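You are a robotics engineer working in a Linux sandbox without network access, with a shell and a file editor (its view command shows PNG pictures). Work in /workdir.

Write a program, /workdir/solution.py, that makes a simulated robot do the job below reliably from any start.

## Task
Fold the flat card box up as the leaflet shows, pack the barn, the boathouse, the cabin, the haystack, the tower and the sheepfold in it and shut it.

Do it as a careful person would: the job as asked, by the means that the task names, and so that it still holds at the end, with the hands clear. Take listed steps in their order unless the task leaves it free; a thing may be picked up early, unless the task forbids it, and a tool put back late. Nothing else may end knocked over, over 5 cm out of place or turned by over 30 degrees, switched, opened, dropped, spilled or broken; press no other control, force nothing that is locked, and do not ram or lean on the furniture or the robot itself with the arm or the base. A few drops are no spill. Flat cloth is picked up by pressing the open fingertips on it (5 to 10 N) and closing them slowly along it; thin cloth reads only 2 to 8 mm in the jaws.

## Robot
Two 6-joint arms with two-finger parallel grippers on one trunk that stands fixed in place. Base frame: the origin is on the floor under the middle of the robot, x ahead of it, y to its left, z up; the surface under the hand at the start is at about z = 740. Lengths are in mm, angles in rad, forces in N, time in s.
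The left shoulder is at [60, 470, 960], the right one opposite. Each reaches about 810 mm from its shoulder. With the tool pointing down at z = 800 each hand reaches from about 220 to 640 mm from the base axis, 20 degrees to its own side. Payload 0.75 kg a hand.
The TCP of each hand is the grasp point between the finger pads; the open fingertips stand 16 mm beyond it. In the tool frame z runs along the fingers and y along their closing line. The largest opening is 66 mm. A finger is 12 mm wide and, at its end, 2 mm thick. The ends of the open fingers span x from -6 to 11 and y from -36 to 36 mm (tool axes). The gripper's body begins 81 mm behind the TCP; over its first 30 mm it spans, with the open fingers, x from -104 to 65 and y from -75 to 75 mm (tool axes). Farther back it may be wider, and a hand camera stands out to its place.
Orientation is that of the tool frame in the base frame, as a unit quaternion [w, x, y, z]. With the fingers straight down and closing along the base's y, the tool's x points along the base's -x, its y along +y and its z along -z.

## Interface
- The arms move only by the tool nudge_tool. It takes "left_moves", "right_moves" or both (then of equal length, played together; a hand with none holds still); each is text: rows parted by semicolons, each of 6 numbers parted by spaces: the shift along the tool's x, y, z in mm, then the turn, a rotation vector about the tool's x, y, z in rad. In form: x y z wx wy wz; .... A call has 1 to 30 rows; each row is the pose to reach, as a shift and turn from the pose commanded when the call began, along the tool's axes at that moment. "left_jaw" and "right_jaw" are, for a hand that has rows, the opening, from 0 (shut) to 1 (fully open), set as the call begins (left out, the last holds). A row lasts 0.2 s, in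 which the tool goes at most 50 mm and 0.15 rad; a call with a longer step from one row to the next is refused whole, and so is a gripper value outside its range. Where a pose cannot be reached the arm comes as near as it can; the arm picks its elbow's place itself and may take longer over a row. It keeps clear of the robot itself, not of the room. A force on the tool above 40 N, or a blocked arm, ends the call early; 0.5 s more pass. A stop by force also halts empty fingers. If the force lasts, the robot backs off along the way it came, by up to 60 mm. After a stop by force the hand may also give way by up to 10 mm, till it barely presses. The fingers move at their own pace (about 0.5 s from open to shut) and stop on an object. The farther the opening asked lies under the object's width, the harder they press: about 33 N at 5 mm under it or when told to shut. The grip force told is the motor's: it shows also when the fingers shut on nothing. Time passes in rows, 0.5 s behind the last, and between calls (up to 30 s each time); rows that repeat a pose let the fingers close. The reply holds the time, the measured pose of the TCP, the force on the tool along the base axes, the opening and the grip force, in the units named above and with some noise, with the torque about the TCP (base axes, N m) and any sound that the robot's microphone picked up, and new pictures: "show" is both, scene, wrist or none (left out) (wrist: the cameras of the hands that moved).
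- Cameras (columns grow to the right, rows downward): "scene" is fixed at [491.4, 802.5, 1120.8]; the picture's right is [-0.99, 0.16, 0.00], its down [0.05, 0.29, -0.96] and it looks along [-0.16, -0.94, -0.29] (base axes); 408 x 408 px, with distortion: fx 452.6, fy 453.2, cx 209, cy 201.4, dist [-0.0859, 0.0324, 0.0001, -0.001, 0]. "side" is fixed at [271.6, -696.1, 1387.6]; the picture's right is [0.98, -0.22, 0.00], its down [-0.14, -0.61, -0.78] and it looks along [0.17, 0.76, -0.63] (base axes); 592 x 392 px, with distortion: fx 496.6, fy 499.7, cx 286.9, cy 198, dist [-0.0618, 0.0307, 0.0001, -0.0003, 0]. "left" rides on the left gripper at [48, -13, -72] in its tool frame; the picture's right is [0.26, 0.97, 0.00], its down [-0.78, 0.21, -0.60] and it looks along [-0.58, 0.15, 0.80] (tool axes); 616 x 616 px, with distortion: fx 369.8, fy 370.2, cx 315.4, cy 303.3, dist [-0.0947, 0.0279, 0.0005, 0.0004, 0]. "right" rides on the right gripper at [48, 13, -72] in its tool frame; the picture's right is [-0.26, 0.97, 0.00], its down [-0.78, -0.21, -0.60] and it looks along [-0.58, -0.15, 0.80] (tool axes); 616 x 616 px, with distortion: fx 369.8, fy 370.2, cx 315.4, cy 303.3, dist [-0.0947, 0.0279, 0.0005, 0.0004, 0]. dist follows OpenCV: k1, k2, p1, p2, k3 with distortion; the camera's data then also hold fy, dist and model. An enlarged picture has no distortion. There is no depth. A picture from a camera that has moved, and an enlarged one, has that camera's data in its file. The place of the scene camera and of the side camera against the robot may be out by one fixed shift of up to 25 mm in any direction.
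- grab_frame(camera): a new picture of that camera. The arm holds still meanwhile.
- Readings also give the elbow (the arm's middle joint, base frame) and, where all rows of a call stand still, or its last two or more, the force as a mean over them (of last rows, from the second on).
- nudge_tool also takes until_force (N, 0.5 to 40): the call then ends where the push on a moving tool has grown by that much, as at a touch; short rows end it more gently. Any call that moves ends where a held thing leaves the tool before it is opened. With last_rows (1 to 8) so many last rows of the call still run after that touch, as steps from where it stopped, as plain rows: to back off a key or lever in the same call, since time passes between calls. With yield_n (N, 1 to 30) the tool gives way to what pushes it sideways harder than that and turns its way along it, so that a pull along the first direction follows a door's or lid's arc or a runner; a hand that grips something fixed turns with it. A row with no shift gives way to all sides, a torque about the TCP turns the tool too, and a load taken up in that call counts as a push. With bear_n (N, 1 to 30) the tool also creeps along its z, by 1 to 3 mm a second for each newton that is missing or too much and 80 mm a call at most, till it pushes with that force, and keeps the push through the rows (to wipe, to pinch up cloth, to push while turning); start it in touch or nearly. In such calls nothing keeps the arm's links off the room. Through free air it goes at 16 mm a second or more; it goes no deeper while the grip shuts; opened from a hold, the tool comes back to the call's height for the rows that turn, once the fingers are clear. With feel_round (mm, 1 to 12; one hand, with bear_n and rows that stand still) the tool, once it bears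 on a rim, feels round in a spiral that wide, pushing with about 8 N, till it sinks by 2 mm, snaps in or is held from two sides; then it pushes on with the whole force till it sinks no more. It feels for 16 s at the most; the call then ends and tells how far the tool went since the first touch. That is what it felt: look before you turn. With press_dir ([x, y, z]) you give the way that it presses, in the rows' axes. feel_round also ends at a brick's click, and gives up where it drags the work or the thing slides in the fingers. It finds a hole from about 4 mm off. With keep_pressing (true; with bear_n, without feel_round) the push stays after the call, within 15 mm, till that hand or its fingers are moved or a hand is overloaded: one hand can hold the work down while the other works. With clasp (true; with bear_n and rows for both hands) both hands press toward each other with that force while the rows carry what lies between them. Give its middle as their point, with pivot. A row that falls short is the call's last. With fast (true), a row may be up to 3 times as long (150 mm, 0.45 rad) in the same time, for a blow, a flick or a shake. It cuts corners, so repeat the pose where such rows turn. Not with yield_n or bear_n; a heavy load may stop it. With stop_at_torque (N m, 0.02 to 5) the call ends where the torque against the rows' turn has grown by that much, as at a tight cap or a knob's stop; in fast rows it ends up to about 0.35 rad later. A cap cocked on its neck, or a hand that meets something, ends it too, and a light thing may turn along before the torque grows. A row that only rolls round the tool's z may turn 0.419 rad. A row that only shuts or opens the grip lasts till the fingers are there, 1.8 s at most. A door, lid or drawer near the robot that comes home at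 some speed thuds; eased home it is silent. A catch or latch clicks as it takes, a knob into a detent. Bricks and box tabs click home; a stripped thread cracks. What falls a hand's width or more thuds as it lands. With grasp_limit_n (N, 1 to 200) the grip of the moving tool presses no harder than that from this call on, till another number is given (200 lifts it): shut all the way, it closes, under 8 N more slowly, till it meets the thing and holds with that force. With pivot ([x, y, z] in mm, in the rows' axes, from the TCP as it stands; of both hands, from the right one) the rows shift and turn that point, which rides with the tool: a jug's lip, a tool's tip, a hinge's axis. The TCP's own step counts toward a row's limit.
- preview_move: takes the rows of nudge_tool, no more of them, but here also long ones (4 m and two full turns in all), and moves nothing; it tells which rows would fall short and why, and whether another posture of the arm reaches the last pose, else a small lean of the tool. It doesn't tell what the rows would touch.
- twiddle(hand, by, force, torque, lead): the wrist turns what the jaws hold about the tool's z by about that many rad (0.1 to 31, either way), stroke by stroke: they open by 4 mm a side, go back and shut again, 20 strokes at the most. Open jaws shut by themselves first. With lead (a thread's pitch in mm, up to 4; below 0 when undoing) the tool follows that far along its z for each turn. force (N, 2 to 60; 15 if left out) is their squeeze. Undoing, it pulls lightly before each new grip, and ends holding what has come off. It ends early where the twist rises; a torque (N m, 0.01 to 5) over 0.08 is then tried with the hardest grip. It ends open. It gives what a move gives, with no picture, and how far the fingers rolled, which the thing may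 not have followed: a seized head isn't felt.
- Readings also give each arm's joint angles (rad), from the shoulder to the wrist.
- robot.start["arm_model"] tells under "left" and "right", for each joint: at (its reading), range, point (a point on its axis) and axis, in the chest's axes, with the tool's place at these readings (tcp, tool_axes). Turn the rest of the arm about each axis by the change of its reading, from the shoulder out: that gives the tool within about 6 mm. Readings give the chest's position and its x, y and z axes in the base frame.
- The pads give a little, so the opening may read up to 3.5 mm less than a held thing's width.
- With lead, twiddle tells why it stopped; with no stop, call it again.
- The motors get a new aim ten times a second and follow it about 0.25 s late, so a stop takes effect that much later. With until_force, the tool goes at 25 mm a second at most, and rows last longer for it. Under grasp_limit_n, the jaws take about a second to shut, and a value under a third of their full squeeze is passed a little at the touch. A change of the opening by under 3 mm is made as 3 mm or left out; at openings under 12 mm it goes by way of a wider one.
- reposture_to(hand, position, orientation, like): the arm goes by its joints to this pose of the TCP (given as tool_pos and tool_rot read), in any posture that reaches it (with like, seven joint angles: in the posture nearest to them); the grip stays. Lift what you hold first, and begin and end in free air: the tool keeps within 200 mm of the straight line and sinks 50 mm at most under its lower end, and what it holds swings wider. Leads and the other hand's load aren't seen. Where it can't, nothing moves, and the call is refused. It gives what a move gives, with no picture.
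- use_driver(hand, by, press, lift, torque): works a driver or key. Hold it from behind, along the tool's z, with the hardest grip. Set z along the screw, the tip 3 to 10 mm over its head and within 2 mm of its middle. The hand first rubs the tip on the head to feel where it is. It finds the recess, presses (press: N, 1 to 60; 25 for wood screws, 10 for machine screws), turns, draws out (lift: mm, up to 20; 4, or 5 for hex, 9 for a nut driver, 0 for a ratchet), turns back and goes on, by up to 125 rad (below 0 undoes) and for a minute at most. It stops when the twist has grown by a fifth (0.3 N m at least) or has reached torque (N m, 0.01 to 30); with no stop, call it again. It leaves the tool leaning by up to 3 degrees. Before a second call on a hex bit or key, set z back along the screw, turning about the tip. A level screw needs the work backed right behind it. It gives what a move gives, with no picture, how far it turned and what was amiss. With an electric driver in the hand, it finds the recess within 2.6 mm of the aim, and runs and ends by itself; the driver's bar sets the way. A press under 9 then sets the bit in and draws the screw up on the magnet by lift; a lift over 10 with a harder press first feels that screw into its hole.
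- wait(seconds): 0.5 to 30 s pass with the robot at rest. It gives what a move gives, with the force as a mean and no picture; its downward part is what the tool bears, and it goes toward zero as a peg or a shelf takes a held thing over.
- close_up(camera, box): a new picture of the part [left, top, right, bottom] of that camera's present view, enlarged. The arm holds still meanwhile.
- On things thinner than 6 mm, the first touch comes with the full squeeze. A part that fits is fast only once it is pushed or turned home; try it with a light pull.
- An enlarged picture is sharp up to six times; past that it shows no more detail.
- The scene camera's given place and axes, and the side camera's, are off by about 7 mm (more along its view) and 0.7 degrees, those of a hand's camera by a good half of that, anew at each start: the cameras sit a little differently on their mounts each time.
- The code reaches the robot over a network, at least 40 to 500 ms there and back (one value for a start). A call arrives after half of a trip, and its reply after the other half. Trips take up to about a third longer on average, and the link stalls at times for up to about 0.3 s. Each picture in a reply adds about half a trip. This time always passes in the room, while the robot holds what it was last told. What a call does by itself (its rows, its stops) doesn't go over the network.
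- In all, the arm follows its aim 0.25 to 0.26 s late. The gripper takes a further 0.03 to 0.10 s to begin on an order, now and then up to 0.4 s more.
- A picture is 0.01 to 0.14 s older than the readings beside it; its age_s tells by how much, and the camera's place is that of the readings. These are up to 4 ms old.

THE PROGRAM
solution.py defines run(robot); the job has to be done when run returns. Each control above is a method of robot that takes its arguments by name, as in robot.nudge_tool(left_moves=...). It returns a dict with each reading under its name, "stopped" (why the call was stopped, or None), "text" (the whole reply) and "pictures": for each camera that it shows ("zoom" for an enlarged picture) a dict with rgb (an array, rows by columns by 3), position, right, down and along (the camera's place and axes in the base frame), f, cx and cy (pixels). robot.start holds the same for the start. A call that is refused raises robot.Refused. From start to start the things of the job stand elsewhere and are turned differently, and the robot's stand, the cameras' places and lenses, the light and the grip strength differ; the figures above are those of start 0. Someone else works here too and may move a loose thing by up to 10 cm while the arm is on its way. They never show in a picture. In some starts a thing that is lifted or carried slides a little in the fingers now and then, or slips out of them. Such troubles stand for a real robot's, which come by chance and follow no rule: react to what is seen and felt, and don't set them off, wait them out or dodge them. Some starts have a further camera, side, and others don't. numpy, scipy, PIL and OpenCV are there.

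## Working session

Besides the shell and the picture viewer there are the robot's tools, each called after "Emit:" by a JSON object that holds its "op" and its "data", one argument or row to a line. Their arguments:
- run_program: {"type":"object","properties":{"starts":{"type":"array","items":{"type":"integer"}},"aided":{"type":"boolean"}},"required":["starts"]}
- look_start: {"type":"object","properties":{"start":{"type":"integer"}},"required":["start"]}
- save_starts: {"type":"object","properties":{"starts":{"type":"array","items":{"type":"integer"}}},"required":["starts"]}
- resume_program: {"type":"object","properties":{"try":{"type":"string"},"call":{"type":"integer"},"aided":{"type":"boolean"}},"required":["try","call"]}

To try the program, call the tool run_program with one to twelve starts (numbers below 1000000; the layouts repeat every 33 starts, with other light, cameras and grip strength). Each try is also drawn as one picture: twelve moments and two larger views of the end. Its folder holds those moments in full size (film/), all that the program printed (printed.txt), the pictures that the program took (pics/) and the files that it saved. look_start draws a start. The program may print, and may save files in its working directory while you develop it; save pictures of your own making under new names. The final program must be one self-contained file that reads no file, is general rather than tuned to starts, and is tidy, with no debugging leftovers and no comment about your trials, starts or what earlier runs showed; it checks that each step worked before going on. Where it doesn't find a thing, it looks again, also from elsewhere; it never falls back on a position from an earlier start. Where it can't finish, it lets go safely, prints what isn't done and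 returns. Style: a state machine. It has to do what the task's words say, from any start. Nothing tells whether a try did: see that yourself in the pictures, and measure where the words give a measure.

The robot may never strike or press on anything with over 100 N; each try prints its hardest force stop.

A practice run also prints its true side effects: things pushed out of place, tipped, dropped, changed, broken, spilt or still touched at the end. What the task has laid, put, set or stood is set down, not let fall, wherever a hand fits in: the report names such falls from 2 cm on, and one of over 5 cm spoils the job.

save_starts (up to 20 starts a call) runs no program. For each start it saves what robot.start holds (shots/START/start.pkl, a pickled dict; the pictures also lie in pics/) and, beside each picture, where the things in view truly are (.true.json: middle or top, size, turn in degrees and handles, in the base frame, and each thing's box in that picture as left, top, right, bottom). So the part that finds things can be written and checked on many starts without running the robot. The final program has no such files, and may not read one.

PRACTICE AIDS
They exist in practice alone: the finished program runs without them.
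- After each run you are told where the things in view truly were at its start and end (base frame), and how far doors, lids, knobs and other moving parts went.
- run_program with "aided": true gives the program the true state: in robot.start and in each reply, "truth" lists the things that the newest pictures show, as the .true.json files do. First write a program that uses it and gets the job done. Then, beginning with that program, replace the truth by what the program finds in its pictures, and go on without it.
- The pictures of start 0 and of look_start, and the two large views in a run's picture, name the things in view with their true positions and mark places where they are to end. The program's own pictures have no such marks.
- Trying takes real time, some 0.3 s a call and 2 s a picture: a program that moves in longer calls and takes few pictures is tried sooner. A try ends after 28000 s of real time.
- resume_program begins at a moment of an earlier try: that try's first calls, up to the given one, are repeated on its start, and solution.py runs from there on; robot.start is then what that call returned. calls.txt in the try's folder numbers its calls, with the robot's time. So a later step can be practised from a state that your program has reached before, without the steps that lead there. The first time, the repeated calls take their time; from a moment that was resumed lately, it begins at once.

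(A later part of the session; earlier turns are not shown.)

View /workdir/v/a.png

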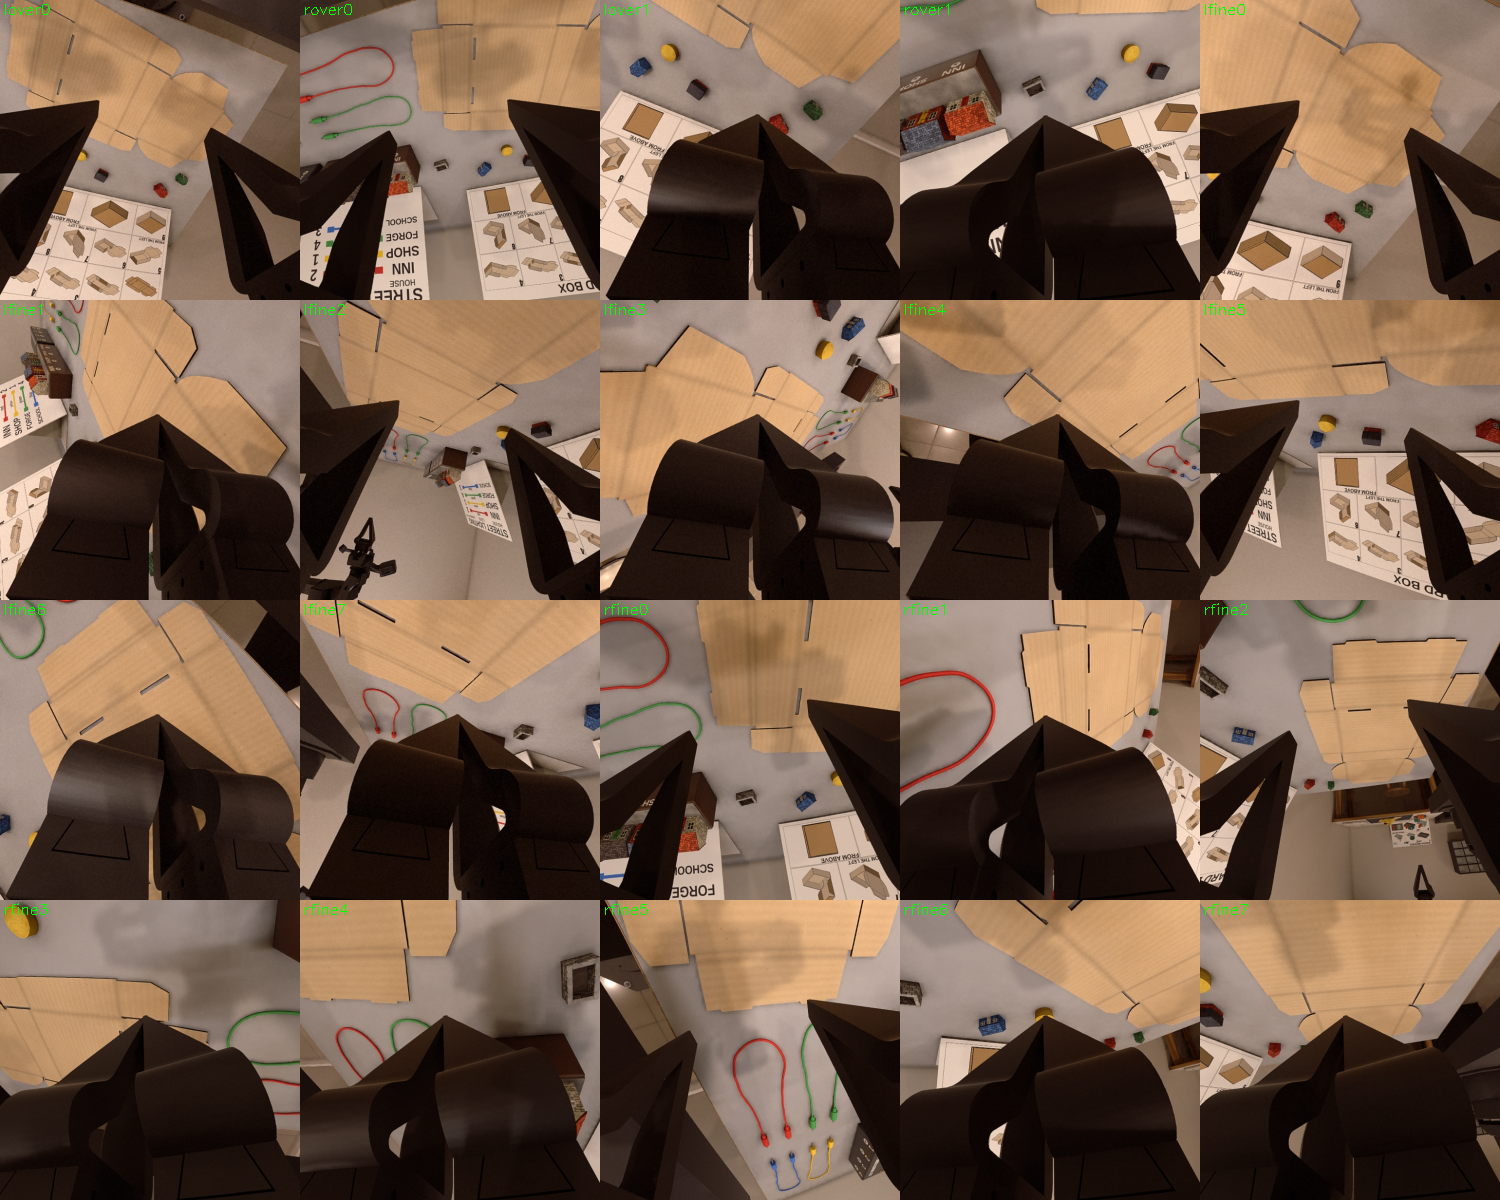

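```bash
cd /workdir; ls; ls fin dev tools
```

```text
__pycache__
dev
fin
mk.sh
mk2.sh
o.sh
pics
runs
shots
solution.py
start0
tools
v
dev:
e1.py
e10.py
e11.py
e12.py
e13.py
e14.py
e15.py
e16.py
e17.py
e18.py
e19.py
e2.py
e20.py
e21.py
e22.py
e23.py
e24.py
e25.py
e26.py
e27.py
e28.py
e29.py
e3.py
e30.py
e31.py
e32.py
e33.py
e34.py
e35.py
e36.py
e4.py
e5.py
e6.py
e7.py
e8.py
e9.py
lib.py
lib2.py
model.py
ops.py
t.py

fin:
a_geom.py
b_arm.py
g1.py
z_dev.py

tools:
clear.py
common.py
dry.py
dry2.py
flatfit.py
mont.py
rec.py
srch.py
```

```bash
cd /workdir; cat fin/a_geom.py fin/b_arm.py
```

```text
"""Fold a flat postal box, pack six model buildings in it and shut it.

Lengths are in mm and angles in degrees, apart from joint angles (rad).  The box frame has its
origin under the middle of the box's floor, y towards the lid and z up.
"""
import cv2
import numpy as np
from scipy.ndimage import map_coordinates
from scipy.optimize import least_squares
from scipy.spatial import cKDTree
from scipy.spatial.transform import Rotation

HANDS = ("left", "right")
TABLE_Z = 740.0
X, Y, Z = np.eye(3)
NO_FORCE = np.zeros(3)


class Trouble(Exception):
    """A step cannot go on as planned."""


# ------------------------------------------------------------------------------------ geometry

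def vec(*values):
    return np.array(values, float)


def unit(v):
    v = np.asarray(v, float)
    return v / np.maximum(np.linalg.norm(v, axis=-1, keepdims=True), 1e-9)


def cos(degrees):
    return np.cos(np.radians(degrees))


def sin(degrees):
    return np.sin(np.radians(degrees))


def angle_of(x, y):
    return np.degrees(np.arctan2(y, x))


def rotation(rotvec):
    return cv2.Rodrigues(np.asarray(rotvec, float))[0]


def rotvec_of(matrix):
    return Rotation.from_matrix(matrix).as_rotvec()


def turn(axis, degrees):
    return rotation(axis * np.radians(degrees))


def pose(rot=np.eye(3), position=(0, 0, 0)):
    matrix = np.eye(4)
    matrix[:3, :3] = rot
    matrix[:3, 3] = position
    return matrix


def shift(x, y, z):
    return pose(position=(x, y, z))


def on_table(x, y, yaw):
    return pose(turn(Z, yaw), (x, y, TABLE_Z))


def yaw_of(p):
    return angle_of(p[0, 0], p[1, 0])


def inverse(p):
    return pose(p[:3, :3].T, -p[:3, :3].T @ p[:3, 3])


def apply(p, points):
    return np.asarray(points, float) @ p[:3, :3].T + p[:3, 3]


def twist(v):
    """The pose of a small motion: three turns (degrees), then three shifts."""
    return pose(rotation(np.radians(v[:3])), v[3:6])


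def twist_of(p):
    return np.r_[np.degrees(rotvec_of(p[:3, :3])), p[:3, 3]]


def blend(a, b, share):
    rot = a[:3, :3] @ rotation(share * rotvec_of(a[:3, :3].T @ b[:3, :3]))
    return pose(rot, a[:3, 3] + share * (b[:3, 3] - a[:3, 3]))


def gap(a, b):
    """Distance (mm) and angle (rad) between two poses."""
    return np.linalg.norm(a[:3, 3] - b[:3, 3]), np.linalg.norm(rotvec_of(a[:3, :3].T @ b[:3, :3]))


def tool(fingers, camera_side):
    """Tool orientation from the way the fingers point and the side its camera is on."""
    z = unit(fingers)
    x = unit(np.asarray(camera_side, float) - z * (z @ camera_side))
    return np.column_stack([x, np.cross(z, x), z])


def lean(towards_x, towards_y):
    """Straight down, with the fingertips swung so many degrees towards +x and +y."""
    return unit([np.tan(np.radians(towards_x)), np.tan(np.radians(towards_y)), -1])


def in_xy(degrees):
    return vec(cos(degrees), sin(degrees), 0)


def in_yz(degrees):
    return vec(0, cos(degrees), sin(degrees))


# ---------------------------------------------------------------------------------------- arms

JOINTS = [0, 1, 3, 4, 5, 6]
UPPER_ARM, ELBOW_BEND = np.hypot(60, 300), np.arctan2(60, 300)
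FOREARM, WRIST_TO_TCP, WRIST_REACH = 300.0, 199.8, 603.0
OPEN = 66.0
JOINT_STIFFNESS = vec(127, 260, 230, 40, 130, 15)      # N m / rad


def fingertip(finger=0, width=0.0):
    """A fingertip in the tool frame; finger is +1 or -1 along y, 0 for the middle."""
    return vec(2, finger * width / 2, 17)


def tip_at(rot, point, finger=0, width=0.0):
    return pose(rot, np.asarray(point, float) - rot @ fingertip(finger, width))


def finger_towards(rot, direction):
    return 1 if rot[:, 1] @ direction > 0 else -1


class Arm:
    """Kinematics of one arm, what has been learnt of its errors, and its present aim."""

    def __init__(self, name, start):
        model = start["arm_model"][name]
        self.name = name
        self.sign = np.sign(model["axis"][0][2])
        self.limits = np.array(model["range"])[JOINTS] + [0.03, -0.03]
        self.shoulder = vec(60, -470 * self.sign, 960)
        self.offset = np.zeros(6)       # true joint angles less the readings
        self.lift = 0.0                 # true height of the fingertips less the reckoned one
        self.take(start)
        self.given_mount = inverse(self.reading) @ camera_pose(start["pictures"][name])
        self.mount = self.given_mount
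        self.drift = np.zeros(6)        # the way each joint moved last, -1 to 1
        self.stand_still()

    def take(self, reply):
        w, x, y, z = reply[self.name + "_tool_rot"]
        self.reading = pose(Rotation.from_quat([x, y, z, w]).as_matrix(), reply[self.name + "_tool_pos"])
        self.width = reply[self.name + "_gripper_width"]
        self.force = np.array(reply[self.name + "_ft_force"])

    def stand_still(self):
        self.command = self.reading
        self.aim = self.joints()
        self.push = NO_FORCE

    def joints(self):
        return self.solve(self.reading)[0] + self.offset

    def pose(self):
        """Where the tool truly is."""
        return shift(0, 0, self.lift) @ self.forward(self.joints())

    def aimed_pose(self):
        return shift(0, 0, self.lift) @ self.forward(self.aim)

    def chain(self, q):
        """Tool pose, joint axes and points on them."""
        base = rotation(Z * self.sign * q[0])
        elbow = self.shoulder + UPPER_ARM * (base @ rotation(Y * (q[1] + ELBOW_BEND)))[:, 2]
        fore = base @ rotation(Y * (q[1] + q[2]))
        wrist = elbow + FOREARM * fore[:, 2]
        rolled = fore @ rotation(Z * self.sign * q[3])
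        rot = rolled @ rotation(Y * q[4]) @ rotation(Z * self.sign * q[5])
        axes = np.array([Z * self.sign, base[:, 1], base[:, 1],
                         self.sign * fore[:, 2], rolled[:, 1], self.sign * rot[:, 2]])
        points = np.array([self.shoulder, self.shoulder, elbow, wrist, wrist, wrist])
        return pose(rot, wrist + WRIST_TO_TCP * rot[:, 2]), axes, points

    def forward(self, q):
        return self.chain(q)[0]

    def solve(self, goal):
        """Joint angles for a tool pose, and the room (about mm) that is left to reach and limits."""
        v = goal[:3, 3] - WRIST_TO_TCP * goal[:3, 2] - self.shoulder
        span = np.linalg.norm(v)
        bend = np.arccos(np.clip((span ** 2 - UPPER_ARM ** 2 - FOREARM ** 2) / (2 * UPPER_ARM * FOREARM), -1, 1))
        pitch = (np.arctan2(np.hypot(v[0], v[1]), v[2]) - ELBOW_BEND
                 - np.arctan2(FOREARM * np.sin(bend), UPPER_ARM + FOREARM * np.cos(bend)))
        heading = np.arctan2(v[1], v[0])
        w = (rotation(Z * heading) @ rotation(Y * (pitch + bend + ELBOW_BEND))).T @ goal[:3, :3]
        q = vec(self.sign * heading, pitch, bend + ELBOW_BEND, self.sign * np.arctan2(w[1, 2], w[0, 2]),
                np.arccos(np.clip(w[2, 2], -1, 1)), self.sign * np.arctan2(w[2, 1], -w[2, 0]))
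        read = q - self.offset
        inside = np.minimum(read - self.limits[:, 0], self.limits[:, 1] - read).min()
        return q, min(WRIST_REACH - span, 200 * inside)

    def room(self, goal):
        return self.solve(goal)[1]

    def commands(self, goals, pushes, frozen):
        """Poses to command so that the soft, sticky joints end at the goals, pushing as asked."""
        solved = [self.solve(shift(0, 0, -self.lift) @ goal) for goal in goals]
        if min(room for _, room in solved) < -2:
            raise Trouble(f"the {self.name} arm cannot reach")
        out = []
        for (q, _), push in zip(solved, pushes):
            if not frozen:
                self.drift = np.clip(self.drift + (q - self.aim) / np.radians(0.08), -1, 1)
            self.aim, self.push = q, push
            tcp, axes, points = self.chain(q)
            out.append(self.forward(q - self.offset + self.lag(tcp, points)
                                    + np.cross(axes, tcp[:3, 3] - points) @ push / 1000 / JOINT_STIFFNESS))
        return out

    def lag(self, tcp, points):
        """How far friction keeps each joint behind its command; the shoulder's grows with the reach."""
        lever = np.linalg.norm((0.5 * (tcp[:3, 3] + points[3]) - self.shoulder)[:2])
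        raising = np.clip(1.25 + (lever - 430) * 0.0058, 1.0, 2.2)
        friction = vec(0.15, (raising + 0.75) / 2, 0.42, 0.15, 0.3, 0.15)
        return np.radians(vec(0, (0.75 - raising) / 2, 0, 0, 0, 0) + friction * self.drift)


def camera_pose(picture):
    u, _, vt = np.linalg.svd(np.column_stack([picture["right"], picture["down"], picture["along"]]))
    return pose(u @ vt, picture["position"])


class Rig:
    """Both arms.  Poses and forces are given in the frame `self.frame`."""

    def __init__(self, robot):
        self.robot = robot
        self.arms = {hand: Arm(hand, robot.start) for hand in HANDS}
        self.frame = np.eye(4)
        self.clicks = 0

    def call(self, name, **arguments):
        try:
            reply = getattr(self.robot, name)(**arguments)
        except self.robot.Refused as refusal:
            raise Trouble(f"{name} was refused: {refusal}") from None
        if "left_tool_pos" in reply:
            for arm in self.arms.values():
                arm.take(reply)
        self.clicks += reply.get("text", "").count("click")
        return reply

    def wait(self, seconds):
        self.call("wait", seconds=seconds)

    def pose(self, hand):
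        return inverse(self.frame) @ self.arms[hand].pose()

    def tip(self, hand, finger=0):
        return apply(self.pose(hand), fingertip(finger, self.arms[hand].width))

    def play(self, commands, jaws, **options):
        """Send commanded poses, a row each; returns why the robot stopped, if it did."""
        count = len(next(iter(commands.values())))
        for first in range(0, count, 30):
            arguments = dict(options)
            for hand, poses in commands.items():
                back = inverse(self.arms[hand].command)
                steps = [back @ p for p in poses[first:first + 30]]
                arguments[hand + "_moves"] = ";".join(
                    "%.2f %.2f %.2f %.4f %.4f %.4f" % (*s[:3, 3], *rotvec_of(s[:3, :3])) for s in steps)
                if hand in jaws and first == 0:
                    arguments[hand + "_jaw"] = float(np.clip(jaws[hand] / OPEN, 0, 1))
            reply = self.call("nudge_tool", **arguments)
            for hand, poses in commands.items():
                self.arms[hand].command = poses[first:first + 30][-1]
            if reply.get("stopped"):
                return reply["stopped"]
        return None

    def rows(self, commands):
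        """The commands with rows put in wherever a step is longer than the robot allows."""
        last = {hand: self.arms[hand].command for hand in commands}
        out = {hand: [] for hand in commands}
        for row in zip(*commands.values()):
            gaps = np.array([gap(last[hand], p) for hand, p in zip(commands, row)])
            count = max(1, int(np.ceil((gaps / [48, 0.145]).max())))
            for hand, p in zip(commands, row):
                out[hand] += [blend(last[hand], p, (i + 1) / count) for i in range(count)]
                last[hand] = p
        return out

    def move_both(self, ways, jaws=None, step=20.0, swing=0.12, rest=0, frozen=False, **options):
        """Move hands together through poses or (pose, force) pairs, `step` mm and `swing` rad a row."""
        goals, pushes = {hand: [] for hand in ways}, {hand: [] for hand in ways}
        now = {hand: (self.arms[hand].aimed_pose(), self.arms[hand].push) for hand in ways}
        for way in zip(*ways.values()):
            way = [w if isinstance(w, tuple) else (w, NO_FORCE) for w in way]
            then = {hand: (self.frame @ p, self.frame[:3, :3] @ f) for hand, (p, f) in zip(ways, way)}
            sizes = np.array([(*gap(now[h][0], then[h][0]), np.linalg.norm(then[h][1] - now[h][1])) for h in ways])
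            count = max(1, int(np.ceil((sizes / [step, swing, 3.0]).max())))
            for hand in ways:
                (p0, f0), (p1, f1) = now[hand], then[hand]
                for share in np.arange(1, count + 1) / count:
                    goals[hand].append(blend(p0, p1, share))
                    pushes[hand].append(f0 + share * (f1 - f0))
            now = then
        commands = {hand: self.arms[hand].commands(goals[hand], pushes[hand], frozen) for hand in ways}
        commands = self.rows({hand: poses + poses[-1:] * rest for hand, poses in commands.items()})
        stopped = self.play(commands, jaws or {}, **options)
        if stopped:
            self.after_stop(ways)
        return stopped

    def after_stop(self, moved):
        """A stop makes the measured poses the commanded ones; a hand that was pressing presses again."""
        for hand, arm in self.arms.items():
            wanted = arm.command
            if hand in moved or not arm.push.any():
                arm.stand_still()
            else:
                arm.command = arm.reading
                self.play({hand: [blend(arm.reading, wanted, share) for share in (0.25, 0.5, 0.75, 1)]}, {})

    def move(self, hand, *ways, jaw=None, **options):
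        """One hand.  Springy card that shifts between the jaws stops the call: it is then finished."""
        stopped = self.move_both({hand: ways}, {} if jaw is None else {hand: jaw}, **options)
        if stopped and "held thing" in stopped:
            self.move_both({hand: ways[-1:]}, **options)
        return stopped

    def travel(self, goals, jaws=None):
        """Through free air, joint by joint, no lower than the lower end of the way."""
        ends = {hand: self.arms[hand].solve(self.frame @ goal)[0] for hand, goal in goals.items()}
        ways = {}
        for hand, end in ends.items():
            arm = self.arms[hand]
            poses = [arm.forward(arm.aim + share * (end - arm.aim)) for share in np.linspace(0, 1, 7)]
            lowest = min(poses[0][2, 3], poses[-1][2, 3])
            raised = [shift(0, 0, max(0, lowest - p[2, 3])) @ p for p in poses[1:-1]]
            ways[hand] = [inverse(self.frame) @ (r if arm.room(r) > 5 else p)
                          for r, p in zip(raised, poses[1:-1])] + [goals[hand]]
        if self.move_both(ways, jaws, step=44, swing=0.14):
            raise Trouble("a hand met something on its way")

    def grab(self, hand):
        return next(iter(self.call("grab_frame", camera=hand)["pictures"].values()))

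    def viewpoint(self, hand, rot, target, distance):
        """The tool pose from which the camera sees the target clear of the fingers."""
        mount = self.arms[hand].mount
        sight = unit(mount[:3, 2] - 0.4 * mount[:3, 1])
        return pose(rot, np.asarray(target, float) - rot @ (mount[:3, 3] + distance * sight))
```

```bash
cd /workdir; cat fin/z_dev.py fin/g1.py; cat dev/model.py; cat mk2.sh o.sh
```

```text
import pickle, time, sys
np.set_printoptions(precision=1, suppress=True, linewidth=200)
OUT = open('o.txt', 'w')
def pr(*a): print(*a, file=OUT, flush=True)
LOG = []; CALLS = []
_call = Rig.call
def _c(s, name, **k):
    r = _call(s, name, **k)
    CALLS.append(dict(name=name, cmd={h: a.command for h, a in s.arms.items()}, drift={h: a.drift for h, a in s.arms.items()}, aim={h: a.aim for h, a in s.arms.items()},
                      reply={k: v for k, v in r.items() if k not in ('pictures', 'truth')}))
    if r.get('stopped'): pr('STOP', r['stopped'][:90])
    s.last = r
    return r
Rig.call = _c
def things(r):
    t = r.get('truth') or []
    if isinstance(t, dict):
        t = t['things'] if 'things' in t else [x for v in t.values() for x in (v['things'] if isinstance(v, dict) else v)]
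    return {x['name'].replace('flat card box ', ''): x for x in t}
OVER = {'left': [((0, 0), -X, (330, 110), 380), ((12, -8), -X, (540, 140), 330)],
        'right': [((0, 0), -X, (330, -130), 380), ((12, 8), -X, (540, -170), 330)]}
FINE = {'left': [((0, 0), -X, (-40, 200), 230), ((0, -55), -X, (-90, 130), 230), ((0, -35), Y, (0, 130), 260), ((0, -40), X, (90, 170), 220),
                 ((0, -20), (1, 0.3, 0), (-80, 150), 190), ((25, -25), (-1, 1, 0), (90, 90), 210), ((-15, -30), (-1, -0.6, 0), (-90, -30), 200), ((0, -35), Y, (0, -80), 240)],
        'right': [((0, 0), -X, (-40, -110), 230), ((0, 50), -X, (-80, -90), 230), ((0, 25), -Y, (0, -110), 250), ((0, 15), X, (80, -110), 200),
                  ((-13, 0), Y, (60, -150), 190), ((13, 0), Y, (-80, -120), 190), ((25, 25), (-1, -1, 0), (90, -30), 210), ((0, 35), -Y, (0, 80), 240)]}
def park(h): return tip_at(tool(-Z, -X), (300, 330 if h == 'left' else -330, 1000))
def run(robot):
    b = Rig(robot); t0 = time.time(); start = {k: v for k, v in robot.start.items()}
    def snap(h, tag):
        p = b.grab(h); LOG.append(dict(tag=tag, hand=h, pic=p, truth=things(b.last), width=b.arms[h].width, reading=b.arms[h].reading))
    for i in range(2):
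        b.travel({h: b.viewpoint(h, tool(lean(*OVER[h][i][0]), OVER[h][i][1]), (*OVER[h][i][2], 740), OVER[h][i][3]) for h in HANDS}, {h: 66 if i == 0 else 0 for h in HANDS})
        for h in HANDS: snap(h, 'over%d' % i)
    b.travel({h: park(h) for h in HANDS})
    for h in HANDS:
        for i, (l, c, p, d) in enumerate(FINE[h]):
            b.travel({h: b.viewpoint(h, tool(lean(*l), np.array(c, float)), (375 + p[0], -35 + p[1], 740), d)}, {h: 66 if i in (0, 2, 5) else 0}); snap(h, 'fine%d' % i)
        b.travel({h: park(h)})
    pickle.dump(dict(start=start, log=LOG, calls=CALLS), open('log.pkl', 'wb')); pr('real', time.time() - t0, t0)
# name: parent, hinge point (flat), axis, outline (flat, counter-clockwise or not)
def _mir(p): return [(-x,y) for x,y in p][::-1]
def _sym(p): return p+_mir(p)
_SIDE=[(81.5,-73.4),(130.5,-73.4),(130.5,73.4),(81.5,73.4)]
_FE=[(84.8,-73.4),(84.8,-132.8),(118.6,-132.8),(128.6,-112.7),(128.6,-73.4)]
_BE=[(84.8,73.4),(128.6,73.4),(128.6,110.2),(118.5,130.2),(84.8,130.2)]
_WG=[(77,132.4),(87.1,134.8),(98.1,144),(108.8,159.3),(118,177.5),(118,246.7),(77,263)]
PANELS={'floor':(None,(0,0),(1,0),_sym([(81.5,-76.5),(81.5,76.5)])),
 'RS':('floor',(81.5,0),(0,-1),_SIDE),'LS':('floor',(-81.5,0),(0,1),_mir(_SIDE)),
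 'RFE':('RS',(106.6,-73.4),(-1,0),_FE),'LFE':('LS',(-106.6,-73.4),(-1,0),_mir(_FE)),
 'RBE':('RS',(106.6,73.4),(1,0),_BE),'LBE':('LS',(-106.6,73.4),(1,0),_mir(_BE)),
 'FW':('floor',(0,-76.5),(-1,0),_sym([(82.9,-125.6),(82.9,-82),(81.5,-76.5)])),
 'WT':('FW',(0,-125.6),(-1,0),_sym([(78.7,-132.4),(78.7,-125.6)])),
 'IW':('WT',(0,-132.4),(-1,0),_sym([(26,-179),(28,-182),(59,-182),(61,-179),(75.9,-179),(78.7,-132.4)])),
 'BW':('floor',(0,76.5),(1,0),_sym([(81.4,76.5),(81.4,125.7)])),
 'lid':('BW',(0,125.7),(1,0),_sym([(77,125.7),(77,268.6)])),
 'RLW':('lid',(77,197.3),(0,-1),_WG),'LLW':('lid',(-77,197.3),(0,1),_mir(_WG)),
 'LF':('lid',(0,268.6),(1,0),_sym([(72.7,268.6),(60.5,310.2)]))}
def panel_poses(ang):
    out={}
    for n,(par,p,ax,_) in PANELS.items():
        if par is None: out[n]=np.eye(4); continue
        R=cv2.Rodrigues(np.radians(ang.get(n,0.))*np.array([ax[0],ax[1],0.]))[0]; c=np.array([p[0],p[1],1.5])
        out[n]=out[par]@T(R,c-R@c)
    return out
def onp(n,ang,x,y,z=1.5): return (panel_poses(ang)[n]@np.array([x,y,z,1.]))[:3]
#!/bin/bash
cd /workdir; out=""; for f in "$@"; do out="$out $(ls fin/$f*.py | head -1)"; done; cat $out > solution.py; python3 -m py_compile solution.py
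#!/bin/bash
cd /workdir; d=$(ls -d runs/* | tail -1); echo $d; head -${4:-45} $d/o.txt | sed -e "${SED:-s,x,x,}" | cut -c1-220
python3 tools/mont.py v/a.png ${1:-4} ${2:-0.7} $(ls $d/pics/*.png | grep -v /000_ | tail -${3:-12})
```

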